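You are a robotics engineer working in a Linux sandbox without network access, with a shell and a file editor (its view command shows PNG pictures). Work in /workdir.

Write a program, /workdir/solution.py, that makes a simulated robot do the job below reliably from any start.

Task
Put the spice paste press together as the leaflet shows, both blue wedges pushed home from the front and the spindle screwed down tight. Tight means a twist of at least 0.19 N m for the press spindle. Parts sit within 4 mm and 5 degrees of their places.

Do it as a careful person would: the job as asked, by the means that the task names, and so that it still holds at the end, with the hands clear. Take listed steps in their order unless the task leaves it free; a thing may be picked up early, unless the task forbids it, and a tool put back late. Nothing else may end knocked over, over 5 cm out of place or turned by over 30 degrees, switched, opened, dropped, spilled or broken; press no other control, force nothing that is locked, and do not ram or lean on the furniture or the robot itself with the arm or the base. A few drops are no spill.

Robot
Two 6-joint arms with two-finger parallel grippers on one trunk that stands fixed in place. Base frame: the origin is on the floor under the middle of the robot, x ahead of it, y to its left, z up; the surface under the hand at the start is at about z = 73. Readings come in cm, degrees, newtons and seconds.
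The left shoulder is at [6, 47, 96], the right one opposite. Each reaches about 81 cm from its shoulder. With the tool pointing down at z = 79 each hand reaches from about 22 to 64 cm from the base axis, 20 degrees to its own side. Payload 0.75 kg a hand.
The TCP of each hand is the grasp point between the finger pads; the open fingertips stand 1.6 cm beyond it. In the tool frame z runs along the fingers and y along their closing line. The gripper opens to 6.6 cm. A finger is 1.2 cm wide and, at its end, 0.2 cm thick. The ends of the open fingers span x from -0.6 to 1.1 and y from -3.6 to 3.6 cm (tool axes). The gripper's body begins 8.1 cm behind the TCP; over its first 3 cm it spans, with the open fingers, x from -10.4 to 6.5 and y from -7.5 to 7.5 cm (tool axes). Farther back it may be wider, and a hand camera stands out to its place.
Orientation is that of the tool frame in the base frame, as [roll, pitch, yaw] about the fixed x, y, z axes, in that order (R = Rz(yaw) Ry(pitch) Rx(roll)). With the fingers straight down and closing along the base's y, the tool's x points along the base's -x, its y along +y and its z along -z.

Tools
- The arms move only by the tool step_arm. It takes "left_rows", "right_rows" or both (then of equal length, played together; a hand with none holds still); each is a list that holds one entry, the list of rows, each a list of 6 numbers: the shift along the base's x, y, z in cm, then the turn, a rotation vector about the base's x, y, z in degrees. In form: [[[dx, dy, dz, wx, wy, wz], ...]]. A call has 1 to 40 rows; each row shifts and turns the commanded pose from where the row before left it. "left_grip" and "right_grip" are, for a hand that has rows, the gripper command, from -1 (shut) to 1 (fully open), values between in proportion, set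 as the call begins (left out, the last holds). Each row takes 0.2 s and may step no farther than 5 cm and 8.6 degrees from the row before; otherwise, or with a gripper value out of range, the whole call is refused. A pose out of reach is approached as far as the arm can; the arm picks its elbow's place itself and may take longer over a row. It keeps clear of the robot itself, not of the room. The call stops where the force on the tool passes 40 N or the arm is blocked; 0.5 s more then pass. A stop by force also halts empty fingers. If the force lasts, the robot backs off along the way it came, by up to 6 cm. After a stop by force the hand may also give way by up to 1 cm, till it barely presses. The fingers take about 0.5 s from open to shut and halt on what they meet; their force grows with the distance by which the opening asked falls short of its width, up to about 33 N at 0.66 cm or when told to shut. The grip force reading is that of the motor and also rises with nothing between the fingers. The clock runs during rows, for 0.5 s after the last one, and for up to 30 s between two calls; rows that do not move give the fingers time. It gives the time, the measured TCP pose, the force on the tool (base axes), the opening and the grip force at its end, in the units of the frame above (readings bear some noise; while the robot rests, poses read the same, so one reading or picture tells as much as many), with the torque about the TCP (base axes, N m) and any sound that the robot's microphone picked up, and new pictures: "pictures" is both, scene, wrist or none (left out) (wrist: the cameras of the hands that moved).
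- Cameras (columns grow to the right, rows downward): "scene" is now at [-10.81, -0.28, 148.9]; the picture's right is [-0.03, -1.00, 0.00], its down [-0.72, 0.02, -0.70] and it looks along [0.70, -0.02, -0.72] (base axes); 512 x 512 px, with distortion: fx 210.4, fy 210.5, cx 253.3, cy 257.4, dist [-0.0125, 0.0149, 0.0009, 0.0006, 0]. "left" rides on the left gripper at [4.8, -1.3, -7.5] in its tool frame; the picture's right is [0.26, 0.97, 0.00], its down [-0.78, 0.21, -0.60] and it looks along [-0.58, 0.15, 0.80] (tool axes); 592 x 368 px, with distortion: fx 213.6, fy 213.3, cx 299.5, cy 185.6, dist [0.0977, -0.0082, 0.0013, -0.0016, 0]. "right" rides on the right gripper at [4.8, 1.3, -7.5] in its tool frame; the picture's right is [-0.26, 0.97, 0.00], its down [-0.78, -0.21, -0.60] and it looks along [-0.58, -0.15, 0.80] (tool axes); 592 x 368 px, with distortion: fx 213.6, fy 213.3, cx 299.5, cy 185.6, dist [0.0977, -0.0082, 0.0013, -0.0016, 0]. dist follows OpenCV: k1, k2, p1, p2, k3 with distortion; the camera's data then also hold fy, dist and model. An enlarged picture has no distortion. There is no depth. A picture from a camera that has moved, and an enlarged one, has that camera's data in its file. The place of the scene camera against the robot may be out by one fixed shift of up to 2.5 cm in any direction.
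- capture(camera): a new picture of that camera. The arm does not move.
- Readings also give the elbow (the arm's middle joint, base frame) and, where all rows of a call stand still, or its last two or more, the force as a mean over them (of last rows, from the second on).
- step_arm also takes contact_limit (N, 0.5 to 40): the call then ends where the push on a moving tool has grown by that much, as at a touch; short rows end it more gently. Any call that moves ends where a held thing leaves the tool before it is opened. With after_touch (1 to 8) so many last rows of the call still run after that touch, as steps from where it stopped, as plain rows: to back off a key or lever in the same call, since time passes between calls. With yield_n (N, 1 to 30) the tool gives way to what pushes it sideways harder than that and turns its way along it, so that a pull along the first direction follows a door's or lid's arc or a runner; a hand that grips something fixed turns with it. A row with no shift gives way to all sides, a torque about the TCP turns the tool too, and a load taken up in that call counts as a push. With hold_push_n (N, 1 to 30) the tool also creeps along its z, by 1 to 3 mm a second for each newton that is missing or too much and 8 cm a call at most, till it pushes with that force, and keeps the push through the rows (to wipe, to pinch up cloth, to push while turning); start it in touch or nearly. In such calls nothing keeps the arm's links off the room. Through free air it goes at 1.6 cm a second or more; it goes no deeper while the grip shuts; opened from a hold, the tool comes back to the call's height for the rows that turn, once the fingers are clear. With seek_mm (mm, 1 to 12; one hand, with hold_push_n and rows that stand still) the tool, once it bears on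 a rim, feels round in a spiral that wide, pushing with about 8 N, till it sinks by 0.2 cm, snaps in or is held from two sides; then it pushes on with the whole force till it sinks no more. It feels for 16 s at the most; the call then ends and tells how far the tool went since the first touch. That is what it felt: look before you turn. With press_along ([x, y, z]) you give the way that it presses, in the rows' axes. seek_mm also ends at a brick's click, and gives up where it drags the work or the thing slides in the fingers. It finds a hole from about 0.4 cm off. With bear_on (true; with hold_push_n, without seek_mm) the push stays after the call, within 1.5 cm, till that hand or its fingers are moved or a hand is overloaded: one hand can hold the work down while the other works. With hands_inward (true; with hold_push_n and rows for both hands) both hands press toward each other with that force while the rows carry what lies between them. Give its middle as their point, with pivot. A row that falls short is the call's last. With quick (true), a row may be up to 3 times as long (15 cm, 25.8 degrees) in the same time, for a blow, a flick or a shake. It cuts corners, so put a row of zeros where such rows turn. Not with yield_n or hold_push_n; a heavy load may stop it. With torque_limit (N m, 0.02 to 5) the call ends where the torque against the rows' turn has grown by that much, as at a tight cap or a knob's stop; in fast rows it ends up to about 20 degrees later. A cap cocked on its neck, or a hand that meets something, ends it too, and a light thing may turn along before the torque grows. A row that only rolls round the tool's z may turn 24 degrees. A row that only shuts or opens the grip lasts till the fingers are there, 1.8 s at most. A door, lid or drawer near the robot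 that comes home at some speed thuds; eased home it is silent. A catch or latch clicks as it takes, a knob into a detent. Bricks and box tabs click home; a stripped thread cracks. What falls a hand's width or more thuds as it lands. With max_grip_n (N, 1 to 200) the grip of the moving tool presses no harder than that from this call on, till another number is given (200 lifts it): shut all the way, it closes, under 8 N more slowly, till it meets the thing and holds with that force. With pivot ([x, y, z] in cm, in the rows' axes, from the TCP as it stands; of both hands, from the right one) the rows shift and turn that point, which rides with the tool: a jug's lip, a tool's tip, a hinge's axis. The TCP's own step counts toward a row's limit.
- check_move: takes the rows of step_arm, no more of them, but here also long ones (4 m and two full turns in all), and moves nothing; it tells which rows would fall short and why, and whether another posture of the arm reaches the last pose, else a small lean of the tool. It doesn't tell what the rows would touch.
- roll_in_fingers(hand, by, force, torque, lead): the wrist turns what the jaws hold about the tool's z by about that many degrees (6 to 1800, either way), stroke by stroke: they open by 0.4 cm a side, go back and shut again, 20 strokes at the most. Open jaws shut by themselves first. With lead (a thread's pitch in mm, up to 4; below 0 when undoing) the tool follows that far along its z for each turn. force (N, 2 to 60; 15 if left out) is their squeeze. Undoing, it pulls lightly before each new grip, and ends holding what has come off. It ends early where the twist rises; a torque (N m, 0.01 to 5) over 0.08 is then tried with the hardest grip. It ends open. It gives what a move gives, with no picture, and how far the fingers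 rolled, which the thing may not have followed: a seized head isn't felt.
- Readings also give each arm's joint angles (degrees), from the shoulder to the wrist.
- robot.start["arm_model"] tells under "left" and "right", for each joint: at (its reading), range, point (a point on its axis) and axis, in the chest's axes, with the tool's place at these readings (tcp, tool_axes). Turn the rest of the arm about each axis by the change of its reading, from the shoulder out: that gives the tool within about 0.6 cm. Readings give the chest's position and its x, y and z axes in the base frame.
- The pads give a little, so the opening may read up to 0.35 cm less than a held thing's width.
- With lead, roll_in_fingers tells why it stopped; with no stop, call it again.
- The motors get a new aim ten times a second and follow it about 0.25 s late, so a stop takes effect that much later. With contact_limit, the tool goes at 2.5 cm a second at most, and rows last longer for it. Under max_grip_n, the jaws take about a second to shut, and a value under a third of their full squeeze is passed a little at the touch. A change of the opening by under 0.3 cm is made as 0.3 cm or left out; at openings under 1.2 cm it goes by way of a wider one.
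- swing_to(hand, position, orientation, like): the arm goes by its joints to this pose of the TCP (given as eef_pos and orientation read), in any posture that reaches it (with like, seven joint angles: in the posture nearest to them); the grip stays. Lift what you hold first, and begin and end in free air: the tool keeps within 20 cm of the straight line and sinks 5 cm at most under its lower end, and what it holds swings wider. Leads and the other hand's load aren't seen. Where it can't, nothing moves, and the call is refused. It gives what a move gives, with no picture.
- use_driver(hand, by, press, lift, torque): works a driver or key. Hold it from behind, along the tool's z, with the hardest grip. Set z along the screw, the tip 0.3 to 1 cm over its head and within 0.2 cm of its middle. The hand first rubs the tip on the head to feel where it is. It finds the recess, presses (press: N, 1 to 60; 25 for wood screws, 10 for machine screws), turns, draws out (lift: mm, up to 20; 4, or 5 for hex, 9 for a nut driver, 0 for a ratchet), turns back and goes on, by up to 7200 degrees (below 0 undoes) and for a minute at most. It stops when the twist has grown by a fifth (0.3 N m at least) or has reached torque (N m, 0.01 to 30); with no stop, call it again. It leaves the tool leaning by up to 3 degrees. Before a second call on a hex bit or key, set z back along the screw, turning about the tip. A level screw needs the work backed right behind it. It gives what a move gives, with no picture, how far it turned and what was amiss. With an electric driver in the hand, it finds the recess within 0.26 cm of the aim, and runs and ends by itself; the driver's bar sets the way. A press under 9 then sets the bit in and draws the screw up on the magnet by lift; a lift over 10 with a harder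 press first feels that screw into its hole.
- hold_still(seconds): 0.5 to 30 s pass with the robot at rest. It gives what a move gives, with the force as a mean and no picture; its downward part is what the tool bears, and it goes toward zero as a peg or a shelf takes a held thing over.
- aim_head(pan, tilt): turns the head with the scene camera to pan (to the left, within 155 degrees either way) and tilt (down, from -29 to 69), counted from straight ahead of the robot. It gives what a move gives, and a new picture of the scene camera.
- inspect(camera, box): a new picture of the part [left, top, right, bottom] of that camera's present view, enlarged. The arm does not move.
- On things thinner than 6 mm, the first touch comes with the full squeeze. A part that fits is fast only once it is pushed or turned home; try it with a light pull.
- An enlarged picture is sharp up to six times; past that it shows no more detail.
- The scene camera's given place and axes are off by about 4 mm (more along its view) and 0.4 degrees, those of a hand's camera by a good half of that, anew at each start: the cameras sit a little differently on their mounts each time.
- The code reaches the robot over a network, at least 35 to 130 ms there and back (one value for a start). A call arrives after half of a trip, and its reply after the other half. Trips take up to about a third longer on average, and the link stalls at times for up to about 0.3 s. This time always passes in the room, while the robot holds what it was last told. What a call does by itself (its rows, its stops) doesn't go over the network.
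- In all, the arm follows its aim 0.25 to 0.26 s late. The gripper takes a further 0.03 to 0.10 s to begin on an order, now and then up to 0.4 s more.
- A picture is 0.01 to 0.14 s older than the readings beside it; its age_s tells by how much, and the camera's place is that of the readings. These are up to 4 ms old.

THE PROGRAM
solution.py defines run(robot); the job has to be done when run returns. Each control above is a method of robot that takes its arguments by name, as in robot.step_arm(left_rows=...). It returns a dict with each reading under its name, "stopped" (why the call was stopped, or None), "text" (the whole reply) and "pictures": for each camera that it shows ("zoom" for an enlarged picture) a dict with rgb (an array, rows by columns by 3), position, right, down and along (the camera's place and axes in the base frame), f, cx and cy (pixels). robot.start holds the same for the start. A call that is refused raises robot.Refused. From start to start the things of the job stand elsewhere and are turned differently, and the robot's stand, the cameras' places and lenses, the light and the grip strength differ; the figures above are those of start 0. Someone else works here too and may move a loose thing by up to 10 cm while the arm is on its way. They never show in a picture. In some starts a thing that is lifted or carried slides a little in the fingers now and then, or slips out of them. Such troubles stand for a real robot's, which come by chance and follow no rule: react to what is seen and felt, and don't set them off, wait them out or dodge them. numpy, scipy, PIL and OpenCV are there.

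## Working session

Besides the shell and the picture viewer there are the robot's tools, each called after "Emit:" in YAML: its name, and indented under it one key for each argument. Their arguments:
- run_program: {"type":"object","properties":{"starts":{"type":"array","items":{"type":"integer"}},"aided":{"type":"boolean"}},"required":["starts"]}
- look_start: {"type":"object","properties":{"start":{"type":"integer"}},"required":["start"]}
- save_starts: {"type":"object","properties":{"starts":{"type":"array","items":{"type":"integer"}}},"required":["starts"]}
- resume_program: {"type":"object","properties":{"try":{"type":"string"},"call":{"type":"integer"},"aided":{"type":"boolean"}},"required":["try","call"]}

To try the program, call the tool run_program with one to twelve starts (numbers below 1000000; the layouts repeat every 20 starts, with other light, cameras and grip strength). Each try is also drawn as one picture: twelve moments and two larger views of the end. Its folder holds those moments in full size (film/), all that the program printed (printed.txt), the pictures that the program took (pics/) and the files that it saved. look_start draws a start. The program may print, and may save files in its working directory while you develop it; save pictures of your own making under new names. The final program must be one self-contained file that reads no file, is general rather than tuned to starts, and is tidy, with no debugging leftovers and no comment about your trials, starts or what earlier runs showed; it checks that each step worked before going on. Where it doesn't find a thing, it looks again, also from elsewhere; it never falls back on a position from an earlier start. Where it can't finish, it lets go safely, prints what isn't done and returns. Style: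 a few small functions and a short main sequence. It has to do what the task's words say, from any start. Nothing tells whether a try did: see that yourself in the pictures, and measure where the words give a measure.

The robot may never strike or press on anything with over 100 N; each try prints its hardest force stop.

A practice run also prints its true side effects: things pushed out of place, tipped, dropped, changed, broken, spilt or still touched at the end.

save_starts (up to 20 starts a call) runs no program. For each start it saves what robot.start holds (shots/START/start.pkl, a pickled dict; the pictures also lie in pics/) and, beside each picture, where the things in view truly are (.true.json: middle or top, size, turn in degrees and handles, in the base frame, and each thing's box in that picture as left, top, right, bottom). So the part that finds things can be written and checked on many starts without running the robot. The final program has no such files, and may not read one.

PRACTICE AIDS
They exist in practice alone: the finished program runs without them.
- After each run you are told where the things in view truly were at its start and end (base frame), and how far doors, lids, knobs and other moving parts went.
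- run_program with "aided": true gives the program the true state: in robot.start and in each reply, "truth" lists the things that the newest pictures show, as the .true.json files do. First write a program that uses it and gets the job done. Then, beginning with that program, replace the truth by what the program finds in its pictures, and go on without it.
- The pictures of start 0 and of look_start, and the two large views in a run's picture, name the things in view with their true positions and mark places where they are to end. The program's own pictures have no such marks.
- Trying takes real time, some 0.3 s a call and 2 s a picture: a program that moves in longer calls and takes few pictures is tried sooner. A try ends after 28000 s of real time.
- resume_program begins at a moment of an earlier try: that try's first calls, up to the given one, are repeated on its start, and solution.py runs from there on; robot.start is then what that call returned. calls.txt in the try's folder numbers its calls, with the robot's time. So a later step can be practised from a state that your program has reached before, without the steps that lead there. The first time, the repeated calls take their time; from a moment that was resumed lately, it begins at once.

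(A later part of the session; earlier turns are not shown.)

```bash
cd /workdir; cat src/e_cell.py src/f_plan.py
```

```text
# ---------------------------------------------------------------- the robot and what it knows of the table

TABLE = 73.0
BOARD = 0.8
FIELD = (27, 80), (-52, 52)                             # the part of the table that is searched
NUDGED = spread(0.4, 0.4, 0, 0, 0, 3)
ASKEW = spread(0.25, 0.25, 0.6, 3, 3, 3)
TUMBLED = spread(1, 1, 1, 10, 10, 8)
GRIPPED = spread(0.1, 0.05, 0.1, 0.5, 0.8, 0.5)
PIVOTED = spread(0.1, 0.05, 0.1, 1, 6, 1.5)
SLIPPED = spread(0.4, 0.15, 0.4, 1.5, 5, 2)
STILL = [0] * 6


class Cell:
    def __init__(self, robot):
        self.robot = robot
        self.arms = [Arm(side, robot.start) for side in ("left", "right")]
        self.base, self.parts = press_parts()
        self.boards = [Thing("board", Shape([box(12.5, 15, (0, BOARD), "oak")])) for _ in range(2)]
        self.stands = stands(self.parts)
        self.things = []                                # those whose places are known
        self.limits = [Body("table", Shape([box(150, 150, (0, TABLE))], pitch=50)),
                       Body("robot", Shape([box((-40, 22), 60, (0, 82))], pitch=50))]
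        self.head = self.wide = self.table_colour = None

    def everything(self):
        return [self.base, *self.boards, *self.parts, *self.stands]

    def riders(self, thing):
        """The thing and all that it carries."""
        return [t for t in self.everything() if t.rides_on(thing)]

    def holder(self, thing):
        return next((arm for arm in self.arms if arm.held is thing), None)

    def read(self, reading):
        for arm in self.arms:
            arm.read(reading)
        return reading

    # -------- moving

    def step(self, rows, **options):
        """Plays the arms' rows. Where a call is stopped, the commands fall back to the readings."""
        for first in range(0, max(map(len, rows.values())), 40):
            reading = self.read(self.robot.step_arm(**{arm.side + "_rows": [own[first:first + 40]] for arm, own in rows.items()}, **options))
            short = reading["stopped"] or "out of reach" in reading["text"]
            for arm in rows if short else ():
                arm.forget_command()
            if reading["stopped"]:
                raise Lost(reading["stopped"].split(";")[0])
            if short:
                return False
        return True

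    def move(self, goals, straight=True, pace=2.5, touching=False, lift=0.0, **options):
        """Moves hands to their goals together, at so many cm a row. A lift makes them bear some of a load's weight."""
        longest = max(norm(np.reshape(step_between(A, B), (2, 3))) @ (1, 0.55)
                      for arm, T in goals.items() for A, B in itertools.pairwise(arm.poses_to(T, straight, 10)))
        paths = {arm: arm.path_to(T, straight, int(10 * longest / pace) + 1) for arm, T in goals.items()}
        rows = {arm: arm.rows(path, lift) for arm, path in paths.items()}
        count = max(map(len, rows.values()))
        if self.step({arm: [STILL] * (count - len(own)) + own + [STILL] for arm, own in rows.items()}, **options) and not touching:
            for arm, path in paths.items():
                arm.learn_trail(path)

    def reach(self, goals, within=0.15, tries=4, **options):
        """Moves hands through free air until the readings put them within so many cm of their goals."""
        for _ in range(tries):
            self.move(goals, **options)
            if all(distance(arm.hand.world, T) < within for arm, T in goals.items()):
                break

    def ease(self, arms):
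        """Takes all push out of the hands' commands, so that they neither press nor creep."""
        self.move({arm: arm.hand.world for arm in arms}, touching=True)

    def roll(self, arm, angle, pace, **options):
        """Turns a hand about its own axis, by its last joint alone, at so many degrees a row."""
        count = int(np.ceil(abs(angle) / pace))
        row = [0, 0, 0, *arm.command[:3, 2] * angle / count]
        arm.command = arm.command @ rot(z=angle)
        self.step({arm: [row] * count + [STILL] * 3}, **options)

    def grip(self, widths):
        orders = {arm.side + "_grip": 2 * min(width, OPEN) / OPEN - 1 for arm, width in widths.items()}
        try:
            self.step({arm: [STILL] for arm in widths}, **orders)
        except Lost:                                    # a stop halts the fingers; the hands have given way by now
            self.step({arm: [STILL] for arm in widths}, **orders)

    def obstacles(self, arm):
        bodies = self.limits + self.things + self.robot_bodies()
        return [body for body in bodies if body is not arm.forearm and not body.rides_on(arm.hand)]

    # -------- looking

    def robot_bodies(self):
        return [body for arm in self.arms for body in (arm.hand, *arm.fingers, arm.forearm)]

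    def enlarged(self, points):
        """An enlarged picture from the scene camera that shows all the points."""
        uv = np.clip(self.wide.project(points), 0, self.wide.extent - 1)
        low, size = uv.min(0), np.ptp(uv, axis=0)
        counts = np.ceil(size / (0.46 * self.wide.focus)).astype(int)
        side = max((size / counts).max() + 3, self.wide.extent[0] / 7)
        tiles = []
        for cell in np.ndindex(*counts):
            corner = np.clip(low + (np.add(cell, 0.5)) * size / counts - side / 2, 0, self.wide.extent - side)
            box = np.r_[corner, corner + side].astype(int).tolist()
            tiles.append(self.robot.inspect(camera="scene", box=box)["pictures"]["zoom"])
        return Picture(stitched(tiles), self.head)

    def close_up(self, point):
        return self.enlarged(point + np.array(corners(8, 14, 6)))

    def overview(self, nearest):
        return self.enlarged([(x, y, z) for x in (nearest, 72) for y in FIELD[1] for z in (TABLE, TABLE + 8)])

    def from_hand(self, arm):
        return Picture(self.robot.capture(camera=arm.side)["pictures"][arm.side], arm.camera)

    def calibrate(self, arm):
        """Finds how the camera sits on the hand by where it shows the open fingers' ends."""
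        ends = [Body("end", Shape(finger.shape.solids[:1], 0.15), parent=finger) for finger in arm.fingers]
        found, _ = fit([self.from_hand(arm)], ends, {arm.camera: spread(0.2, 0.2, 0.3, 0.25, 0.25, 0.25)}, blurs=(8, 5, 3, 2, 1.2, 0.8))
        DEBUG and note("camera", arm.side, twist(arm.camera.local)[:3], round(agreement(found), 2))

    def check_load(self, arm, picture, play):
        """Finds the load anew in the hand's picture if it has moved in the fingers, within the play.
        Gives the covariance that holds for the grasp."""
        others, fits = self.robot_bodies() + self.things, []
        for cov, guesses, handicap in ((GRIPPED, 0, 0), (play, 3, 0.12)):
            arm.grasp.local = np.eye(4)
            fits.append((agreement(best_fit([picture], [arm.held], others, arm.grasp, cov, guesses)) - handicap, arm.grasp.local, cov))
            if fits[0][0] > 0.62:
                break
        quality, arm.grasp.local, cov = max(fits, key=lambda f: f[0])
        DEBUG and cov is play and note("  slipped %.2f %.2f" % (fits[0][0], quality + 0.12), twist(arm.grasp.local))
        return cov

    def look(self, arm, around=None, play=SLIPPED):
        """Corrects the hand's pose, its load's and those of the things in view by a picture from the hand,
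        and one from the scene camera if a point on the press is given to look around. Gives the pictures
        and the edges."""
        pictures = [self.from_hand(arm)] + ([] if around is None else [self.close_up(around)])
        standing = [t for t in self.things if t is not arm.held]
        mounted = [p for p in self.parts if p.parent is p.host]
        cov = arm.doubt()
        free = {arm.hand: cov} | {t: t.doubt for t in standing if not t.parent} | {p: spread(*p.play) for p in mounted}
        free |= {other.grasp: ASKEW for other in self.arms if other.held}
        if arm.held:
            free[arm.grasp] = self.check_load(arm, pictures[0], play)
        before = {frame: frame.local for frame in free}
        expected = before | {arm.grasp: np.eye(4)} | {p: p.seat for p in mounted}
        unsure = norm(np.sqrt(np.diag(cov)) * (1, 1, 0.5, 0.2, 0.2, 0.1)) > 0.25
        for widening in (1, 6) if unsure else (0, 6):
            if widening > 1 and around is not None:
                self.locate(self.base, NUDGED, pictures[1])
                expected[self.base] = self.base.local
            if widening:
                best_fit(pictures[:1], standing, self.robot_bodies() + self.things, arm.hand, widening * cov)
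            found, left = fit(pictures, self.things, free, self.robot_bodies(), (2.0, 1.2, 0.8), expected)
            DEBUG and self.log(arm, pictures, found, before, cov)
            near, far = ([e for e in found if e.picture is p] for p in (pictures[0], pictures[-1]))
            likely = norm(step_between(before[arm.hand], arm.hand.local)[:3]) < 4.5 * np.sqrt(np.trace(cov[:3, :3]) / 3)
            if likely and plausible(near, standing) and (around is None or plausible(far, [self.base])):
                arm.learn(left[arm.hand])
                if arm.held and free[arm.grasp] is play:
                    arm.held.local, arm.grasp.local = arm.grasp.local @ arm.held.local, np.eye(4)
                return pictures, found
            for frame, local in before.items():
                frame.local = local
        arm.cov = np.diag(ERRORS ** 2) * 0.1 + 0.9 * arm.cov
        raise Lost(f"the {arm.side} camera does not show what it should")

    def locate(self, thing, cov, picture=None):
        """Corrects a thing's pose within the covariance by the scene camera. Gives the edges."""
        picture = picture or self.close_up(apply(thing.world, thing.shape.middle))
        return best_fit([picture], self.riders(thing), self.robot_bodies() + self.things, thing, cov)

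    def forget(self, thing):
        """Gives up what is known about a thing's place."""
        thing.put(thing.world)
        self.things = [t for t in self.things if not t.rides_on(thing)]

    def places(self):
        """Points all over the field, each at the height of the board or table under it."""
        places = np.array(list(itertools.product(*(np.arange(*side, 0.8) for side in FIELD), [TABLE])))
        for board in (b for b in self.boards if b in self.things):
            places[board.shape.contains(apply(inv(board.world), places + (0, 0, BOARD / 2))), 2] += BOARD
        return places

    def sightings(self, thing, pictures, places, rests, cov, count):
        """The poses in which the pictures may show a thing with all that it carries, lying about
        in one of the rests at one of the places. Each comes with its score, the best first."""
        known, scene = self.things, pictures[0]
        shape = Shape([Solid(apply(inv(thing.world) @ t.world, s.corners), s.colour, s.radius)
                       for t in self.riders(thing) for s in t.shape.solids])
        colour = scene.colour_map(shape.solids[0].colour, self.table_colour)
        clues = {p: (p, p.edge_maps(5, [Edges(p, t, known, 2) for t in known]), colour if p is scene else None) for p in pictures}
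        to_colour = cv2.distanceTransform(np.uint8(colour < 0.4), cv2.DIST_L2, 3) * 85 / scene.focus[0]
        places = places[scene.sample(to_colour, scene.project(places)) < 2.5 + shape.size / 2]
        attitudes = [rot(z=yaw) @ rest for rest in rests
                     for yaw in np.arange(0, 360 / (len(thing.turns) if rest[2, 2] == 1 else 1), min(15, 70 / shape.size))]
        seen = []
        for T in likely_poses(clues.values(), shape, attitudes, places, count) if len(places) else ():
            middle = Body("middle", local=at(*apply(T, shape.middle)))
            trial = Body(thing.name, shape, inv(middle.local) @ T, middle)
            found, _ = fit(pictures, [trial], {middle: cov}, known, (6, 3, 1.5, 0.8))
            if agreement(found) > 0.4 and clearance([(shape, trial.world)], known) > -0.35 - cov[2, 2] / 4:
                scores = [agreement([e]) + e.picture.rate(clues[e.picture][1], e.uv, e.normal, clues[e.picture][2], e.bounds) for e in found]
                seen.append((sum(scores) / len(pictures), trial.world))
                DEBUG and CANDS.append((seen[-1][0], trial.world, [(round(s, 2), round(agreement([e]), 2), len(e.uv)) for s, e in zip(scores, found)]))
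        return sorted(seen, key=lambda s: -s[0])

    def settle(self, thing, T):
        """Takes a thing to be at T."""
        thing.put(min((T @ rot(z=turn) for turn in thing.turns), key=lambda P: distance(P, thing.world)))
        self.things = self.things + self.riders(thing)

    def find(self, thing, picture, depth=0.03):
        """Searches the picture for a thing that stands upright on the table or on a board."""
        seen = self.sightings(thing, [picture], self.places(), [thing.upright], spread(1, 1, depth, 0, 0, 8), 10)
        DEBUG and note(thing.name[:5], seen and round(seen[0][0], 2), end=" ")
        if not seen or seen[0][0] < 0.92:
            raise Lost(f"the {thing.name} was not found")
        T = seen[0][1]
        self.settle(thing, T if thing in self.parts else at(z=TABLE - T[2, 3]) @ T)

    def survey(self):
        """Finds everything on the table, and with that the scene camera's height and tilt."""
        data = self.read(self.robot.aim_head(pan=0, tilt=50))["pictures"]["scene"]
        self.head = Body("head", local=camera_pose(data))
        self.wide = Picture(data, self.head)
        front = [(x, y, TABLE) for x in range(28, 42, 2) for y in range(-30, 31, 4)]
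        self.table_colour = np.median(self.wide.colours(self.wide.project(front)), 0)
        picture, mount = self.overview(40), {self.head: self.head.local}
        for thing in (self.base, *self.boards):
            self.find(thing, picture, depth=1.5)
        free = {self.head: spread(1.5, 1.5, 1.5, 0.4, 0.4, 0.4)} | {t: spread(1, 1, 0, 0, 0, 2) for t in self.things}
        fit([picture], self.things, free, blurs=(12, 8, 4, 2, 1.2, 0.8))
        for part in sorted(self.parts, key=lambda p: (p.shape.solids[0].colour == "steel", -len(p.shape.points))):
            self.find(part, picture)
        for stand in self.stands:
            board = min(self.boards, key=lambda b: norm(b.world[:2, 3] - stand.world[:2, 3]))
            quarters = round((yaw_of(stand.world) - yaw_of(board.world)) / 90)
            stand.put(at(*stand.world[:3, 3]) @ rot(z=yaw_of(board.world) + 90 * quarters), board)
        back = max(apply(b.world, b.shape.corners)[:, 0].max() for b in self.boards) + 3
        self.limits += [Body("towel rail", Shape([box((10.5, 30), (-34, -26), (27, 32))], pitch=1), self.base.world),
                        Body("whatever stands behind the boards", Shape([box((back, 150), 150, (0, 200))], pitch=50))]
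        fit([picture], self.things, free | {p: AT_REST for p in self.parts}, blurs=(2, 1.2, 0.8), expected=mount)

    def review(self):
        """Checks the loose things against a new picture and forgets those that are not surely where they were.
        The base and the boards are searched for at once."""
        picture = self.overview(24)
        for thing in [t for t in self.things if not t.parent]:
            if thing.doubt is ASKEW or not plausible(self.locate(thing, NUDGED, picture), [thing]):
                DEBUG and print("gone:", thing.name)
                self.forget(thing)
        for thing in (self.base, *self.boards):
            if thing not in self.things:
                self.find(thing, picture)


# ---------------------------------------------------------------- choosing grips and routes

FAR, NEAR = 8.0, 3.0                                    # how far from a grip the hand stops to look
LIFT = 4.5


def grip_cost(cell, arm, thing, G, width, stations, spare, limit):
    """How awkward it is to hold the thing by G at all the stations; infinite where it is beyond the limit."""
    tools = [T @ G for T in stations] + [stations[0] @ G @ at(z=-FAR)]
    leans = [180 - tilt_of(T) for T in tools]
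    cost = 0.02 * np.mean(leans) if max(leans) < 72 else np.inf
    slack = np.inf
    for k, T in enumerate(tools):
        own = arm.slack(T) if cost < limit else -1
        slack = min(slack, own)
        if cost + 0.1 * max(0, 14 - slack) >= limit or own < spare * (2 <= k < len(stations)):
            return np.inf
    cost += 0.1 * max(0, 14 - slack)
    riders = cell.riders(thing)
    if clearance(arm.shapes(thing.world @ G, width + 1.2), riders) < 0.05:
        return np.inf
    others = [body for body in cell.limits + cell.things if body not in riders]
    gap = min(clearance(arm.shapes(T, width + 1.2), others) for T in tools)
    gap = min(gap, clearance(arm.shapes(thing.world @ G, width), [body for body in riders if body is not thing]) - 0.35)
    giver = [body for other in cell.arms if other.held is thing for body in (other.hand, *other.fingers)]
    gap = min(gap, *(clearance(arm.shapes(T, width + 2.2), giver) - 0.3 for T in (tools[0], tools[-1])))
    return cost + 2 * max(0, 1.2 - gap) if gap > 0.15 else np.inf


def choose_grip(cell, thing, holds, arms, ways, spare=0):
    """The easiest arm, grip and way, out of ways that each list the poses the thing has to be held in;
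    None where there is none. From the third pose on, the joints have so many degrees to spare."""
    best = np.inf, None
    options = sorted(holds, key=lambda g: -tilt_of(thing.world @ g[0]))
    for (G, width), arm, way in itertools.product(options, arms, ways):
        cost = grip_cost(cell, arm, thing, G, width, way, spare, best[0])
        if cost < best[0]:
            best = cost, (arm, G, width, way)
    DEBUG and best[1] and note("grip", thing.name, arm_text(*best[1]), "cost %.2f" % best[0])
    return best[1]


def grip_from_above(arms, T, yaws, roll=0):
    """The arm that reaches the pose best, and the turn of its hand there, out of the yaws, that is nearest to the roll."""
    options = [(arm, min((rot(z=yaw) @ rot(y=180) for yaw in yaws), key=lambda G: abs(arm.joints_for(T @ G)[5] - roll)))
               for arm in arms]
    return max(options, key=lambda o: min(o[0].slack(T @ o[1] @ at(z=-back)) for back in (0, FAR)))


def free_spots(cell, part):
    """Poses in which the part could stand on the bare table, the nearest first."""
    others = [t for t in cell.things if t is not part]
    spots = [at(x, y, TABLE) @ rot(z=yaw) for x in (34, 40, 48) for y in (-34, -26, -4, 4, 30, 38) for yaw in (0, 90)]
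    spots = [T for T in spots if clearance([(part.shape, T)], others) > 2.5]
    return sorted(spots, key=lambda T: norm(T[:2, 3] - part.world[:2, 3]) + 0.1 * abs(yaw_of(T)))


def raised(arm, T):
    """The pose, and ever higher ones: partly back along the fingers, as much nearer to the shoulder
    as the reach needs, or nearer still."""
    up, inward = Z - 0.5 * T[:3, 2] * (1, 1, 0), unit((arm.shoulder - T[:3, 3]) * (1, 1, 0))
    above = [T]
    for rise in range(4, 25, 4):
        poses = [at(*up * rise + inward * pull) @ T for pull in range(0, rise + 1, 2)]
        above.append(next((P for P in poses if arm.slack(P) > 3), poses[-1]))
    return [P for P in above + [at(*inward * 8) @ P for P in above] if P is T or arm.slack(P) > -4]


def room(cell, arm, T):
    """The gap between the hand, with its load, and everything else, if the tool were at T."""
    shapes = arm.shapes(T, arm.width)
    if arm.held:
        shapes.append((arm.held.shape, T @ inv(arm.hand.world) @ arm.held.world))
    return clearance(shapes, cell.obstacles(arm))


def route(cell, arm, goal):
    """The lowest way to the goal that keeps clear of everything, as poses to swing through."""
    start = arm.hand.world
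    ends = room(cell, arm, start), room(cell, arm, goal)
    above = raised(arm, start), raised(arm, goal)

    def clear(A, B, share):
        path = np.linspace(arm.joints_for(A), arm.joints_for(B), int(distance(A, B) / 2.5) + 2)
        for T in map(arm.pose_at, path[1:]):
            needed = min(2.5, *(min(gap, 1.6) - 0.4 + 0.15 * norm(T[:2, 3] - end[:2, 3]) for gap, end in zip(ends, (start, goal))))
            if room(cell, arm, T) < min(needed, share * needed):
                return False
        return True

    @cache
    def leads_off(end, k, share):
        return clear(above[end][0], above[end][k], share)

    pairs = sorted(np.ndindex(*map(len, above)), key=lambda pair: (max(pair), sum(pair)))
    for share, (up, down) in itertools.product((1, 0.5), pairs):
        if leads_off(0, up, share) and leads_off(1, down, share) and clear(above[0][up], above[1][down], share):
            return [above[0][up], above[1][down], goal][up == 0:3 - (down == 0)]
    raise Lost(f"the {arm.side} hand found no clear way")


def travel(cell, arm, goal):
    for T in route(cell, arm, goal):
        cell.reach({arm: T}, within=1.0, tries=2, straight=False, pace=3.0 if arm.held else 4.5)


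def make_room(cell, working=None):
    """Parks the arms, except the working one, beside the table's front corners."""
    for arm in cell.arms:
        goal = at(24, np.sign(arm.shoulder[1]) * 44, 104) @ rot(y=180)
        if arm is not working and distance(arm.hand.world, goal) > 5:
            travel(cell, arm, goal)
```

```bash
cd /workdir; cat src/g_job.py
```

```text
# ---------------------------------------------------------------- the steps

WORKPLACE = at(34, 2.5, TABLE)                          # where both arms reach the press from above
MEETING = at(46, 0, TABLE + 18)                         # where one hand passes a part to the other
STEADY = 10                                             # degrees that the joints keep from their limits at a seat
WEDGED = 3.55                                           # the fingers' opening around a wedge that is home, and its post
KNOB = at(z=5.4)                                        # where the spindle is held to turn it
PITCH, DOWN = 0.3, -0.7                                 # of the spindle's thread, and its end's height on the beam when down
STROKE = 125                                            # degrees of the wrist's roll, either way
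TIGHT = 0.55                                            # N m as read: the twist asked for, the joint's friction and a margin


def approach(cell, arm, thing, G, width):
    """Brings the open fingers around the thing, looking three times on the way."""
    cell.grip({arm: width + 2.2})
    travel(cell, arm, thing.world @ G @ at(z=-FAR))
    for back in (NEAR, 0, None):
        if agreement(cell.look(arm)[1], cell.riders(thing)) < GOOD - 0.1 * (back is None):
            raise Lost(f"the {thing.name} is not where it was")
        if back is not None:
            cell.reach({arm: thing.world @ G @ at(z=-back)}, within=0.15 + 0.05 * back)


def withdraw(cell, arms):
    """Eases the hands, opens the fingers and draws the hands back along them until they are clear."""
    cell.ease(arms)
    cell.grip({arm: arm.width + 1.3 for arm in arms})
    cell.reach({arm: arm.hand.world @ at(z=-1.0) for arm in arms}, within=1, tries=1)
    goals = {}
    for arm in arms:
        poses = [arm.hand.world @ at(z=-back) for back in range(4, 13, 2)]
        goals[arm] = max(poses, key=lambda T: min(room(cell, arm, T), 2) + min(arm.slack(T), 0))
    cell.reach(goals, within=1, tries=2)


def plan_drag(cell, arms, goal):
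    """The farthest pose toward the goal that the arms can slide the base to in one grip, and their plans."""
    base = cell.base
    way = step_between(base.world, goal)

    def plan(arm, end):
        """A grip on the post at the arm's side; one that closes along the way is the firmer."""
        holds = [(G, width) for G, width in base.holds if G[1, 3] * arm.shoulder[1] > 0]
        firm = [(G, width) for G, width in holds if abs(G[:3, 1] @ unit(way[:3])) > 0.7]
        return choose_grip(cell, base, firm, [arm], [[base.world, end]]) or choose_grip(cell, base, holds, [arm], [[base.world, end]])

    for share in (1, 0.8, 0.6, 0.4):
        end = stepped(base.world, share * way)
        plans = [plan(arm, end) for arm in arms]
        if all(plans):
            return end, plans
    raise Failed("no way was found to hold the base")


def drag(cell, arms, goal):
    """Slides the base toward the goal, each of the arms holding the post on its side."""
    base, holds = cell.base, {}
    goal, plans = plan_drag(cell, arms, goal)
    for arm, G, width, _ in plans:
        approach(cell, arm, base, G, width)
        holds[arm] = G
    cell.grip({arm: 0 for arm in arms})
    try:
        for _ in range(4):
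            if any(abs(arm.width + 0.1 - width) > 0.5 for arm, _, width, _ in plans):
                raise Lost("the fingers do not hold the base")
            with suppress(Lost):
                cell.move({arm: goal @ G for arm, G in holds.items()}, pace=0.6, touching=True, lift=0.4)
            DEBUG and note("slid", [(step_between(goal @ G, arm.hand.world), arm.width, cell.robot.force(arm)) for arm, G in holds.items()])
            if all(distance(arm.hand.world, goal @ G) < 1.6 for arm, G in holds.items()):
                break
    finally:
        posts = np.array([apply(arm.hand.world @ inv(G), (0, G[1, 3], 0)) for arm, G in holds.items()])
        across = posts[0] - posts[-1] if len(arms) > 1 else base.world[:3, 1]
        turn = rot(z=np.degrees(np.arctan2(-across[0], across[1])))
        base.put(at(*posts.mean(0)[:2], TABLE) @ turn @ at(y=-np.mean([G[1, 3] for G in holds.values()])))
        withdraw(cell, arms)
    if agreement(cell.locate(base, spread(1, 1, 0, 0, 0, 5))) < GOOD:
        raise Lost("the base did not follow the hands")
    DEBUG and note("  base off", step_between(goal, base.world))


def slide_base(cell, goal):
    """Slides the base to the goal: to and fro with both hands, and sideways, clear of the boards, with one."""
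    for _ in range(5):
        way = step_between(cell.base.world, goal)
        if abs(way[1]) > 1.8 and cell.base.world[0, 3] < WORKPLACE[0, 3] + 3:
            arm = max(cell.arms, key=lambda arm: arm.shoulder[1] * way[1])
            drag(cell, [arm], at(y=way[1]) @ cell.base.world)
        elif abs(way[0]) > 2 or abs(way[5]) > 8:
            drag(cell, cell.arms, at(y=-way[1] * (abs(way[1]) > 1.8)) @ goal)
        else:
            return
    raise Failed("the base could not be moved")


def in_hand(arm, T):
    """The tool's pose that puts its load at T."""
    return T @ inv(arm.held.world) @ arm.hand.world


def reaches(arm, poses):
    """Whether the arm can hold its load in all the poses."""
    return all(arm.slack(in_hand(arm, T)) > 0 for T in poses)


def ways(part, start, stations):
    return [[T, at(z=LIFT) @ T, *stations] for T in (start @ rot(z=turn) for turn in part.turns)]


def take(cell, part, plan):
    """Closes a hand on the part as planned."""
    arm, G, width, way = plan
    part.put(way[0], part.parent)
    approach(cell, arm, part, G, width)
    short = part.shape.distance(apply(G, [(PAD, 0, z) for z in np.linspace(0, TIPS, 4)])).min()
    if short > 0.1:                                     # it lies flat, so the fingertips go down to what it lies on
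        cell.grip({arm: width + 1.1})
        cell.move({arm: part.world @ G @ at(z=short + 0.55)}, pace=0.4, touching=True)
    cell.grip({arm: 0})
    DEBUG and note("closed", arm.width, width)
    if abs(arm.width + 0.1 - width) > 0.4:
        raise Lost(f"the fingers missed the {part.name}")
    arm.held, arm.grasp.local = part, np.eye(4)
    part.put(part.world, arm.grasp)
    part.local = at(y=-(part.local @ G)[1, 3]) @ part.local     # the fingers have centred it
    part.held_roughly, part.doubt = not any(G is own for own, _ in part.holds), AT_REST


def pick(cell, part, plan):
    """Takes the part up as planned. Gives the arm."""
    arm, part.origin = plan[0], plan[3][0]
    make_room(cell, arm)
    try:
        take(cell, part, plan)
    except Lost:
        part.doubt = ASKEW
        raise
    cell.reach({arm: at(z=LIFT) @ arm.hand.world}, within=1, tries=2, pace=1.5)
    cell.look(arm)
    return arm


def release(cell, arm, T, host=None):
    arm.held.put(T, host)
    arm.held = None
    withdraw(cell, [arm])


def set_down(cell, arm, spot):
    part = arm.held
    travel(cell, arm, in_hand(arm, at(z=3) @ spot))
    cell.look(arm)
    cell.reach({arm: in_hand(arm, at(z=0.7) @ spot)}, pace=1.5)
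    cell.move({arm: in_hand(arm, at(z=-0.5) @ spot)}, pace=0.5, touching=True)
    cell.look(arm)
    release(cell, arm, stepped(spot, step_between(spot, part.world) * (1, 1, 0, 0, 0, 1)))


def put_aside(cell, arm):
    """Sets the load down on the nearest free spot that the hand can bring it to, or where it came from."""
    def ease_of(spot):
        T = in_hand(arm, at(z=0.5) @ spot)
        return min(arm.slack(T), 0) + min(room(cell, arm, T), 0.3)

    set_down(cell, arm, max([*free_spots(cell, arm.held), arm.held.origin], key=ease_of))


def plan_mount(cell, part, start, arms):
    """How to hold the part, from a pose that it starts in, all the way to its seat; None if there is no way."""
    return choose_grip(cell, part, part.holds, arms, ways(part, start, part.stations()), STEADY)


def hand_over(cell, giver, meeting):
    """Holds the load out to the other hand, which takes it in a grip that suits its seat. Gives that arm."""
    part, taker = giver.held, next(arm for arm in cell.arms if arm is not giver)
    travel(cell, giver, in_hand(giver, meeting))
    cell.look(giver)
    plan = plan_mount(cell, part, part.world, [taker])
    if not plan:
        raise Lost(f"the other hand cannot take the {part.name}")
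    take(cell, part, plan)
    giver.held = None
    withdraw(cell, [giver])
    make_room(cell, taker)
    cell.look(taker)
    return taker


def fetch(cell, part):
    """Gets the part into a hand, in a grip that suits its seat: at once if it can be, else after
    setting it down elsewhere, else from the other hand. Gives the arm."""
    def plan_move(arms, goals):
        return choose_grip(cell, part, part.rough_holds, arms, [way for T in goals for way in ways(part, part.world, [T])])

    plan = plan_mount(cell, part, part.world, cell.arms)
    if plan:
        return pick(cell, part, plan)
    for spot in free_spots(cell, part) if part.stands_alone else ():
        plan = plan_move(cell.arms, [spot])
        if plan and plan_mount(cell, part, spot, cell.arms):
            set_down(cell, pick(cell, part, plan), spot)
            return fetch(cell, part)
    for lean, arm in itertools.product((45, 65), sorted(cell.arms, key=lambda arm: norm(arm.shoulder - part.world[:3, 3]))):
        toward_other = MEETING @ rot(x=lean * np.sign(arm.shoulder[1]))
        plan = plan_move([arm], [toward_other @ rot(z=yaw) @ at(*-part.shape.middle) for yaw in (0, 90, 180, 270)])
        if plan:
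            return hand_over(cell, pick(cell, part, plan), plan[3][-1])
    raise Failed(f"no way was found to hold the {part.name}")


def offset(part, target):
    """How far the corners of the part's front are from the target pose: along the way that it comes from,
    and the most across."""
    corners = part.shape.corners
    moved = apply(inv(target) @ part.world, corners) - corners
    front = moved[corners @ part.way_out < (corners @ part.way_out).min() + 0.5]
    out = front @ part.way_out
    return out, norm(front - out[:, None] * part.way_out).max()


def align(cell, arm, local, within, tries):
    """Holds the load at a pose that is given from its seat, looking and correcting until it is there."""
    part = arm.held
    for _ in range(tries):
        cell.reach({arm: in_hand(arm, part.goal() @ local)}, within=0.1 + 0.5 * within, tries=3, pace=1.5)
        cell.look(arm, (part.goal() @ local)[:3, 3])
        out, off = offset(part, part.goal() @ local)
        DEBUG and note("  align %s: out %.2f off %.2f" % (local[:3, 3], out.max(), off), twist(inv(part.goal() @ local) @ part.world))
        if max(off, *abs(out)) > 1.5:
            raise Lost(f"the {part.name} cannot be brought to its place")
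        if off < within and abs(out).max() < within + 0.2:
            break


def push(cell, arm, G, poses):
    """Leads the load, held by G, toward poses that are given from its seat, one after the other.
    Gives how far out it is seen to be then."""
    part = arm.held
    for local in poses:
        cell.move({arm: part.goal() @ local @ G}, pace=0.4, touching=True)
    cell.look(arm, part.goal()[:3, 3], PIVOTED)
    out, off = offset(part, part.goal())
    DEBUG and note("  push %s: out %.2f off %.2f" % (local[:3, 3], out.max(), off), twist(inv(part.goal()) @ part.world), cell.robot.force(arm))
    return out.max()


def push_home(cell, arm, out):
    """Pushes the load along its guides in short steps; where it sticks, eases off and leans it another way."""
    part = arm.held
    G = inv(part.world) @ arm.hand.world
    for lean in (0, 0), (0.3, 0.3), (-0.3, -0.3), (0.3, -0.3), (-0.3, 0.3):
        aside = at(*np.insert(lean, abs(part.way_out).argmax(), 0))
        back, before = [out + 0.5] if any(lean) else [], np.inf
        while out < before - 0.35:
            before, out = out, push(cell, arm, G, [aside @ at(*gap * part.way_out) for gap in (*back, out - 1.0)])
            back = []
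            if out < part.leeway:
                return True
    return False


def present(cell, arm, hover):
    """Carries the load to a little above the pose, given from its seat, in which it meets its guides."""
    part = arm.held
    rises = np.arange(2.0, 13)
    tight = [rise for rise in rises if room(cell, arm, in_hand(arm, part.goal() @ at(z=rise) @ hover)) < 1.6]
    top = max(tight, default=rises[0] - 1) + 1
    travel(cell, arm, in_hand(arm, part.goal() @ at(z=top) @ hover))
    cell.look(arm, (part.goal() @ at(z=top) @ hover)[:3, 3])
    for rise in np.linspace(top, 1.2, int(top / 5) + 2)[:-1]:
        align(cell, arm, at(z=rise) @ hover, 0.35, 3)
    align(cell, arm, at(z=0.9) @ hover, 0.25, 2)


def insert(cell, arm):
    """Sets the load into its guides, trying again where it meets their rim, and pushes it home."""
    part = arm.held
    hover, *steps = part.lead_in((inv(part.world) @ arm.hand.world)[:3, 3])
    present(cell, arm, hover)
    try:
        for attempt in range(10):
            aside = at(*0.02 * attempt * apply(rot(z=140 * attempt), Y))
            align(cell, arm, aside @ hover, 0.12, 3)
            out = push(cell, arm, inv(part.world) @ arm.hand.world, [aside @ step for step in steps])
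            if out < part.entry - 0.25 and push_home(cell, arm, out):
                DEBUG and print(f"{part.name[:5]}:{attempt + 1}", end=" ")
                return
            back_out(cell, arm)
            cell.look(arm, part.goal()[:3, 3], PIVOTED)
            if not reaches(arm, part.stations()):
                break
        raise Lost(f"the {part.name} did not go in")
    except Lost:
        back_out(cell, arm)
        raise


def back_out(cell, arm):
    """Draws the load straight out of its guides."""
    part = arm.held
    way = part.goal(part.entry + 0.7 + part.leeway)[:3, 3] - part.goal(offset(part, part.goal())[0].min())[:3, 3]
    cell.move({arm: at(*way) @ arm.hand.world}, pace=1.0, touching=True)


def pinch_home(cell, wedge):
    """Closes the fingers on the wedge's head and the back of its post, which drives it home. Gives the arm."""
    between = at(-1.1, 0, 2.9)
    arm, G = grip_from_above(cell.arms, wedge.goal() @ between, (90, -90))
    make_room(cell, arm)
    approach(cell, arm, cell.base, wedge.seat @ between @ G @ at(x=-PAD), OPEN)
    cell.grip({arm: 0})
    width = arm.width
    DEBUG and print("pinch", width, end=" ")
    withdraw(cell, [arm])
    if abs(width - WEDGED) > 0.2:
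        raise Lost("the wedge is not home")
    return arm


def check_seat(cell, arm, part):
    """Makes sure that the part, now let go, is seen on its seat."""
    pictures, found = cell.look(arm, part.goal()[:3, 3])
    seated, local = agreement(found, [part]), part.local
    DEBUG and note("  seat %.2f" % seated, twist(inv(part.goal()) @ part.world))
    if seated < GOOD:
        free = agreement(best_fit(pictures, [part], cell.things + cell.robot_bodies(), part, ASKEW))
        DEBUG and print("  seat %.2f free %.2f" % (seated, free), twist(inv(part.goal()) @ part.world))
        if free < GOOD or distance(part.world, part.goal()) > 0.35:
            part.put(part.world)
            raise Lost(f"the {part.name} is not on its seat")
        part.local = local


def mount(cell, part):
    """Brings the part to its seat, going on from wherever an earlier attempt has left it."""
    arm = cell.holder(part)
    if arm and (part.held_roughly or not reaches(arm, part.stations())):
        put_aside(cell, arm)
        arm = None
    if part not in cell.things:
        search(cell, part)
    if not arm and distance(cell.base.world, WORKPLACE) > 4:
        slide_base(cell, WORKPLACE)
    if part.parent is not part.host:
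        arm = arm or fetch(cell, part)
        DEBUG and checkpoint(cell, "picked " + part.name)
        insert(cell, arm)
        release(cell, arm, part.goal(), part.host)
    if isinstance(part, Wedge):
        arm = pinch_home(cell, part)
    if arm:
        check_seat(cell, arm, part)


def turn_down(cell, arm):
    """Turns the held knob through one stroke, by single degrees where it resists. Gives whether it has come tight."""
    width, slow = arm.width, 0
    for _ in range(100):
        if slow:
            cell.roll(arm, 1, 1)
            DEBUG and note("   feel %.1f %.2f %.2f" % (arm.joints[5], arm.torque, arm.width))
            if arm.torque > TIGHT or arm.width > width + 0.2:
                return True
        elif arm.joints[5] < STROKE - 10:
            try:
                cell.roll(arm, min(60, STROKE - arm.joints[5]), 4, torque_limit=0.2)
            except Lost:
                slow = 8
        else:
            break
        slow = max(slow - 1, 3 * (arm.torque > TIGHT / 2))
    return False


def tighten(cell, spindle):
    """Screws the spindle down, stroke by stroke, until it resists with well over the twist asked for."""
    def hold(arms):
        arm, G = grip_from_above(arms, spindle.goal() @ KNOB, np.add(spindle.turns, 90), -STROKE)
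        return arm, KNOB @ G

    arm, G = hold(cell.arms)
    make_room(cell, arm)
    approach(cell, arm, spindle, G, OPEN)
    for _ in range(15):
        cell.ease([arm])
        cell.grip({arm: 0})
        if not 3.8 < arm.width < 4.9:
            raise Lost("the fingers missed the knob")
        start = arm.joints[5]
        tight = turn_down(cell, arm)
        turned = arm.joints[5] - start
        spindle.seat = spindle.local = spindle.local @ pose(-Z * PITCH * turned / 360, -Z * turned)
        DEBUG and note("stroke", round(turned), arm.width, arm.torque, twist(spindle.seat))
        if tight:
            break
        cell.ease([arm])
        cell.grip({arm: OPEN})
        cell.roll(arm, arm.joints_for(spindle.world @ hold([arm])[1])[5] - arm.joints[5], 8)
        cell.look(arm, spindle.world[:3, 3])
        cell.reach({arm: spindle.world @ hold([arm])[1]})
    withdraw(cell, [arm])
    cell.look(arm, spindle.world[:3, 3])
    DEBUG and print("tight", tight, "%.2f %.2f" % (spindle.seat[2, 3], spindle.local[2, 3]), end=" ")
    if not tight or spindle.local[2, 3] > DOWN + 0.35:
        raise Lost("the spindle is not down tight")


def peek(cell, place):
    """A picture of the place from the nearer hand's camera."""
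    arm = min(cell.arms, key=lambda arm: norm(arm.shoulder - place))
    inward = unit((arm.shoulder - place) * (1, 1, 0))
    down = rot(z=np.degrees(np.arctan2(inward[1], inward[0]))) @ rot(x=180)
    poses = [at(*place + inward * back + Z * (back + 2)) @ down for back in (10, 13, 16, 20)]
    make_room(cell, arm)
    cell.grip({arm: OPEN})
    travel(cell, arm, max(poses, key=lambda T: min(arm.slack(T), 3) + min(room(cell, arm, T), 2)))
    picture = cell.look(arm)[0][0]
    picture.camera = Body("camera", local=arm.camera.world)
    return picture


def search(cell, part):
    """Finds a part however it lies: the scene camera suggests places, and a hand looks at each from nearby."""
    make_room(cell)
    scene, places = cell.overview(24), cell.places()
    seen = cell.sightings(part, [scene], places, part.rests(), TUMBLED, 30)
    ranked = sorted(seen, key=lambda s: 0.006 * norm(s[1][:2, 3] - part.world[:2, 3]) - s[0])
    for place in distinct([apply(T, part.shape.middle) for _, T in ranked], lambda a, b: norm(a - b) > 5, 4):
        near = np.vstack([places[norm(places[:, :2] - place[:2]) < 5] + Z * rise for rise in (0, 0.6, 1.2, 1.8)])
        DEBUG and CANDS.clear()
        seen = cell.sightings(part, [scene, peek(cell, place)], near, part.rests(), TUMBLED, 20)
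        DEBUG and searched(cell, part, place)
        if seen and seen[0][0] > 1.0:
            part.doubt = ASKEW
            return cell.settle(part, seen[0][1])
    raise Lost(f"the {part.name} was not found")


def recover(cell):
    """Takes the hands out of the way, with what they still hold, and looks where everything is."""
    for arm in cell.arms:
        if arm.held and arm.width < 0.1:
            cell.forget(arm.held)
            arm.held = None
        if not arm.held and room(cell, arm, arm.hand.world) < 2:
            withdraw(cell, [arm])
    make_room(cell)
    cell.review()
    for part in cell.parts if not any(arm.held for arm in cell.arms) else ():
        if part not in cell.things and not part.parent:
            with suppress(Lost):
                search(cell, part)


def persist(cell, step, *arguments):
    """Does a step; where it goes wrong, looks again and starts it anew."""
    for attempt in range(6):
        try:
            if attempt:
                recover(cell)
            return step(cell, *arguments)
        except Lost as trouble:
            print("Looking again:", trouble)
            DEBUG and checkpoint(cell, "lost", False)
    raise Failed("it went wrong again and again")
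```

```bash
cd /workdir; cat dev/t1.py dev/t4.py dev/debug.py dev/build.py dev/dry.py dev/dryall.sh dev/ed.py; ls runs | tail -30
```

```text
@guarded
def run(robot,spy):
    cell=spy[0]=Cell(Spy(robot))
    make_room(cell)
    for arm in cell.arms: cell.calibrate(arm)
    cell.survey(); note()
    cell.home=cell.base.world
    checkpoint(cell,'surveyed')
    for part in cell.parts:
        persist(cell,mount,part); checkpoint(cell,'mounted '+part.name)
    persist(cell,tighten,cell.parts[-1]); checkpoint(cell,'tight')
    for part in cell.parts[-3:-1]:
        persist(cell,mount,part)
    checkpoint(cell,'squared')
    persist(cell,slide_base,cell.home); checkpoint(cell,'back')
    make_room(cell)
def drop(cell,part,rng):
    plan=choose_grip(cell,part,part.holds,cell.arms,ways(part,part.world,[]))
    if not plan: return
    arm=pick(cell,part,plan)
    if rng.random()<0.4: T=at(*rng.normal(0,0.2,2),rng.uniform(-2.0,0))@arm.hand.world@rot(*rng.normal(0,1.5,3))
    else:
        way=unit((WORKPLACE[:3,3]-part.world[:3,3])*(1,1,0))
        T=at(*way*rng.uniform(2,14)+Z*rng.uniform(3,6))@arm.hand.world@rot(*rng.normal(0,(4,4,15)))
    if room(cell,arm,T)>0.3: cell.reach({arm:T},within=1)
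    z=part.world[2,3]
    cell.forget(part); arm.held=None
    cell.step({arm:[STILL]*5},**{arm.side+'_grip':1})
    note('dropped',part.name,'from %.1f'%(z-TABLE))
    return z
@guarded
def run(robot,spy):
    cell=spy[0]=Cell(Spy(robot))
    make_room(cell)
    for arm in cell.arms: cell.calibrate(arm)
    cell.survey(); note()
    cell.home=cell.base.world
    rng=np.random.default_rng(int(robot.start['left_eef_pos'][0]*100))
    order=[1,2,11,int(rng.choice([0,8,9])),int(rng.choice([3,5]))]
    for k in rng.permutation(order):
        part=cell.parts[k]
        try:
            if drop(cell,part,rng) is None: continue
        except Failed as e:
            note('trouble',e); recover(cell); continue
        try: search(cell,part)
        except Lost as e: note(e)
        part.doubt=AT_REST
        make_room(cell); cell.review(); checkpoint(cell,'dropped %d'%k)
        pickle.dump(cell.robot.truths,open(f'truth{cell.robot.n:04d}.pkl','wb'))


# ================= DEV ONLY
import pickle, time, traceback, os, sys
np.set_printoptions(precision=2,suppress=True,linewidth=200)
_print=print
def note(*a,**k):
    with open('log.txt','a') as f: _print(*a,**k,file=f)
def print(*a,**k):
    _print(*a,**k); note(*a,**{q:v for q,v in k.items() if q!='file'})
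SPENT={}
class Spy:
    def __init__(s,robot,n=0): s.r=robot; s.start=robot.start; s.n=n; s.Refused=robot.Refused; s.truth=None; s.truths={}; s.calls=[]; s.last=robot.start
    def force(s,arm): return next(np.array(r[arm.side+'_force']) for _,_,_,r in s.calls[::-1] if arm.side+'_force' in r)
    def __getattr__(s,name):
        f=getattr(s.r,name)
        def g(**k):
            t=time.time(); r=f(**k); s.n+=1; SPENT[name]=SPENT.get(name,0)+time.time()-t
            if r.get('truth'): s.truth=r['truth']; s.truths=r['truth'] if name=='inspect' else s.truths
            s.calls.append((s.n,name,k,{a:b for a,b in r.items() if a!='pictures'}))
            if r['stopped'] or 'out of reach' in r['text'] or 'sound' in r['text'] or 'heard' in r['text']: note(f'   !! call {s.n} {name}',[l for l in r['text'].split('\n') if not l.startswith(('left_','right_','chest','head','time','left joints','right joints'))])
            s.last=r
            return r
        return g
def truth_text(tr):
    try:
        tr=tr['things'] if isinstance(tr,dict) else tr
        b=[t for t in tr if 'base' in t['name']][0]; a=(b['yaw']+180)%180-90; B=at(*b['centre'][:2],0)@rot(z=a); out=f"base {b['centre'][:2]} {a:.0f};"
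        for t in tr:
            p=apply(inv(B),t['centre'])
            if t is not b and abs(p[0])<9 and abs(p[1])<13: out+=f" {t['name'].split()[0][:3]}{t['name'].split()[-1][:3]} {p[0]:.1f} {p[1]:.1f} {p[2]:.1f} y{(t['yaw']-a+45)%90-45:.0f} t{t['tilt']};"
        return out
    except Exception as e: return repr(e)
def arm_text(arm,G,width,way): return f'{arm.side} at {G[:3,3]} x {G[:3,0]} z {G[:3,2]} q {arm.joints_for(way[0]@G).round()} {arm.joints_for(way[min(2,len(way)-1)]@G).round()}'
LOOKS=[0]
def _log(self,arm,pictures,found,before,cov):
    LOOKS[0]+=1
    st=[t for t in self.things if t is not arm.held]
    txt=f'    look@{self.robot.n} {arm.side[0]} '
    for p in pictures:
        f=[e for e in found if e.picture is p]
        txt+=f'[{agreement(f,st):.2f}/{sum(len(e.points) for e in f if e.body is not arm.held)}'+(f' held {agreement(f,[arm.held]):.2f}/{sum(len(e.points) for e in f if e.body is arm.held)}' if arm.held else '')+'] '
    txt+=f'd{twist(inv(before[arm.hand])@arm.hand.local)} s{np.sqrt(np.diag(cov))[[0,3]]}'
    if arm.held: txt+=f' grasp{twist(arm.grasp.local)}'
    note(txt)
    ims=[draw(p,found,1.5 if k==0 else 552/p.extent[1]) for k,p in enumerate(pictures)]
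    h=min(i.shape[0] for i in ims)
    cv2.imwrite(f'look{self.robot.n:04d}.jpg',np.hstack([i[:h] for i in ims])[:,:,::-1])
    CAL.append((arm.side,arm.joints,arm.reported,arm.hand.local,agreement(found)))
CAL=[]; CANDS=[]
Cell.log=_log
def _plain(cell):
    bodies=[cell.base,*cell.parts,*cell.boards,*cell.stands,*[b for a in cell.arms for b in (a.grasp,a.hand,a.camera)]]
    ix=lambda b: None if b is None else bodies.index(b)
    return dict(n=cell.robot.n,poses=[(b.local,ix(b.parent)) for b in bodies],
      known=[ix(t) for t in cell.things],arms=[(a.errors,a.cov,a.command,(a.trail,a.trail_cov),a.learnt_at,ix(a.held)) for a in cell.arms],
      head=cell.head.local,wide=dict(rgb=cell.wide.rgb.astype(np.uint8),f=cell.wide.focus[0],fy=cell.wide.focus[1],cx=cell.wide.centre[0],cy=cell.wide.centre[1],dist=cell.wide.dist),tc=cell.table_colour,
      back=cell.limits[-1].shape.corners[:,0].min(),home=getattr(cell,'home',None),start={'arm_model':cell.robot.start['arm_model'],'pictures':{k:{a:b for a,b in v.items() if a!='rgb'} for k,v in cell.robot.start['pictures'].items()}})
def checkpoint(cell,name,quiet=True):
    (note if quiet else print)(f'== {name}: call {cell.robot.n} t={time.time()-T0:.0f}s')
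    note('   truth',truth_text(cell.robot.truths))
    pickle.dump(_plain(cell),open(f'cp{cell.robot.n:04d}.pkl','wb'))
def restore(robot,path):
    d=pickle.load(open(path,'rb')); spy=Spy(robot,d['n'])
    spy.start={**robot.start,**d['start']}
    if 'left_eef_pos' not in spy.start:
        spy.start={**spy.step_arm(left_rows=[[[0]*6]]),**d['start']}
    cell=Cell(spy)
    bodies=[cell.base,*cell.parts,*cell.boards,*cell.stands,*[b for a in cell.arms for b in (a.grasp,a.hand,a.camera)]]
    for b,(T,p) in zip(bodies,d['poses']): b.local,b.parent=T,None if p is None else bodies[p]
    cell.things=[bodies[i] for i in d['known']]
    for a,v in zip(cell.arms,d['arms']):
        a.errors,a.cov,a.command,tr,a.learnt_at=v[:5]; a.trail,a.trail_cov=tr if len(tr)==2 else (a.trail,a.trail_cov); a.held=None if v[5] is None else bodies[v[5]]; a.read(spy.start)
    cell.head=Body('head',local=d['head']); cell.wide=Picture(d['wide'],cell.head); cell.table_colour=d['tc']; cell.home=d['home']
    cell.limits.append(Body("towel rail", Shape([box((10.5, 30), (-34, -26), (27, 32))], pitch=1), d['home']))
    cell.limits.append(Body('back',Shape([box((d['back'],150),150,(0,200))],pitch=50)))
    return cell
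T0=time.time()
def guarded(main):
    def run(robot):
        spy=[None]
        try: main(robot,spy)
        except Exception as e: note(traceback.format_exc()); print('EXC',repr(e))
        if spy[0] is not None: pickle.dump((spy[0].robot.calls,CAL),open('calls.pkl','wb'))
        note('real time',round(time.time()-T0),{k:round(v) for k,v in SPENT.items()})
    return run

def searched(cell,part,place):
    note('  search',part.name,'call',cell.robot.n,'at',place)
    for s,T,per in sorted(CANDS,key=lambda c:-c[0])[:3]: note('     %.2f'%s,apply(T,part.shape.middle),'tilt %.0f'%tilt_of(T),[(float(a),float(b),c) for a,b,c in per])
    pickle.dump(_plain(cell),open(f'cp{cell.robot.n:04d}.pkl','wb'))
import glob,sys,re
src=''.join(open(f).read() for f in sorted(glob.glob('/workdir/src/*.py')))
if len(sys.argv)>1:
    src+='\n\n'+open('/workdir/dev/draw.py').read()+open('/workdir/dev/debug.py').read()+open(sys.argv[1]).read()
else:
    src=re.sub(r'^ *DEBUG and .*\n','',src,flags=re.M)
open('/workdir/solution.py','w').write(src); compile(src,'s','exec'); print(len(src.split('\n')),'lines')
# kinematic dry run of the whole job: hands go exactly where they are told; pictures always agree
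exec(open('/workdir/dev/replay.py').read())
QUIET=lambda *a,**k:None
def dry(cell):
    g=globals()
    def put(arm,q=None,width=None):
        T=arm.links(arm.joints if q is None else q)[6]
        arm.read({arm.side+'_eef_pos':T[:3,3],arm.side+'_orientation':Rotation.from_matrix(T[:3,:3]).as_euler('xyz',degrees=True),arm.side+'_width':arm.width if width is None else width,arm.side+'_wrist_torque':[0,0,0]})
    def move(goals,straight=True,**k):
        for arm,T in goals.items():
            if arm.slack(T)<-5: _print('   BEYOND',arm.side,twist(T),round(arm.slack(T)),traceback.extract_stack()[-3].name)
            put(arm,arm.joints_for(T))
    def grip(ws):
        for arm,w in ws.items(): put(arm,width=min(w,OPEN) if w>0 else getattr(arm,'want',3.6)-0.1)
    cell.move,cell.grip=move,grip
    cell.look=lambda *a,**k:([],[]); cell.locate=lambda *a,**k:[]; cell.review=QUIET
    cell.robot.force=lambda a:0; cell.robot.truths={}
    g['agreement']=lambda *a:1.0; g['checkpoint']=QUIET
    if 'real_approach' not in g: g['real_approach']=approach
    def appr(cell,arm,thing,G,width): arm.want=width if width<OPEN else 3.65; real_approach(cell,arm,thing,G,width)
    g['approach']=appr
    def tight(cell,spindle):
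        arm,G=grip_from_above(cell.arms,spindle.goal()@KNOB,np.add(spindle.turns,90),-STROKE)
        make_room(cell,arm); approach(cell,arm,spindle,KNOB@G,OPEN); withdraw(cell,[arm])
    g['tighten']=tight
    g['note']=QUIET; g['print']=lambda *a,**k:_print(*a,**k) if 'Look' in str(a[0]) else None
def whole(cell):
    dry(cell); home=cell.base.world
    for step,arg in [(mount,p) for p in cell.parts]+[(tighten,cell.parts[-1])]+[(mount,p) for p in cell.parts[-3:-1]]+[(slide_base,home)]:
        t=time.time()
        try: step(cell,arg)
        except Failed as e: _print('FAIL',getattr(arg,'name','home'),e); return
        if time.time()-t>25: _print('   slow',getattr(arg,'name','home'),round(time.time()-t))
    make_room(cell); _print('ok')
if __name__=='__main__': whole(surveyed(sys.argv[1]))
cd /workdir; mkdir -p /tmp/pl; (for r in 035_start2{0,1,2,3,4,5,6,7,8,9} 036_start3{0,1,2,3,4,5,6,7,8,9}; do echo $r; done) | xargs -P2 -I{} sh -c 'OMP_NUM_THREADS=1 python3 dev/dry.py {} > /tmp/pl/{}.txt 2>&1'; for f in /tmp/pl/03[56]*; do echo $(basename $f) $(tail -n +2 $f | cut -c1-150); done
def sub(f,a,b):
    f='/workdir/'+f; s=open(f).read(); assert s.count(a)==1,(f,a,s.count(a)); open(f,'w').write(s.replace(a,b))
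def between(f,a,b,new):
    """replace from a up to (not including) b; b None = end of file"""
    f='/workdir/'+f; s=open(f).read(); assert s.count(a)==1,(f,a,s.count(a)); i=s.index(a); j=len(s) if b is None else s.index(b,i+1); open(f,'w').write(s[:i]+new+s[j:])
A,B,C,D,E,F,G=('src/'+n+'.py' for n in 'a_geom b_models c_see d_arm e_cell f_plan g_job'.split())
035_start20
035_start21
035_start22
035_start23
035_start24
035_start25
035_start26
035_start27
035_start28
035_start29
036_start30
036_start31
036_start32
036_start33
036_start34
036_start35
036_start36
036_start37
036_start38
036_start39
037_start0
037_start1
037_start2
037_start3
037_start4
037_start5
037_start6
037_start7
037_start8
037_start9
```

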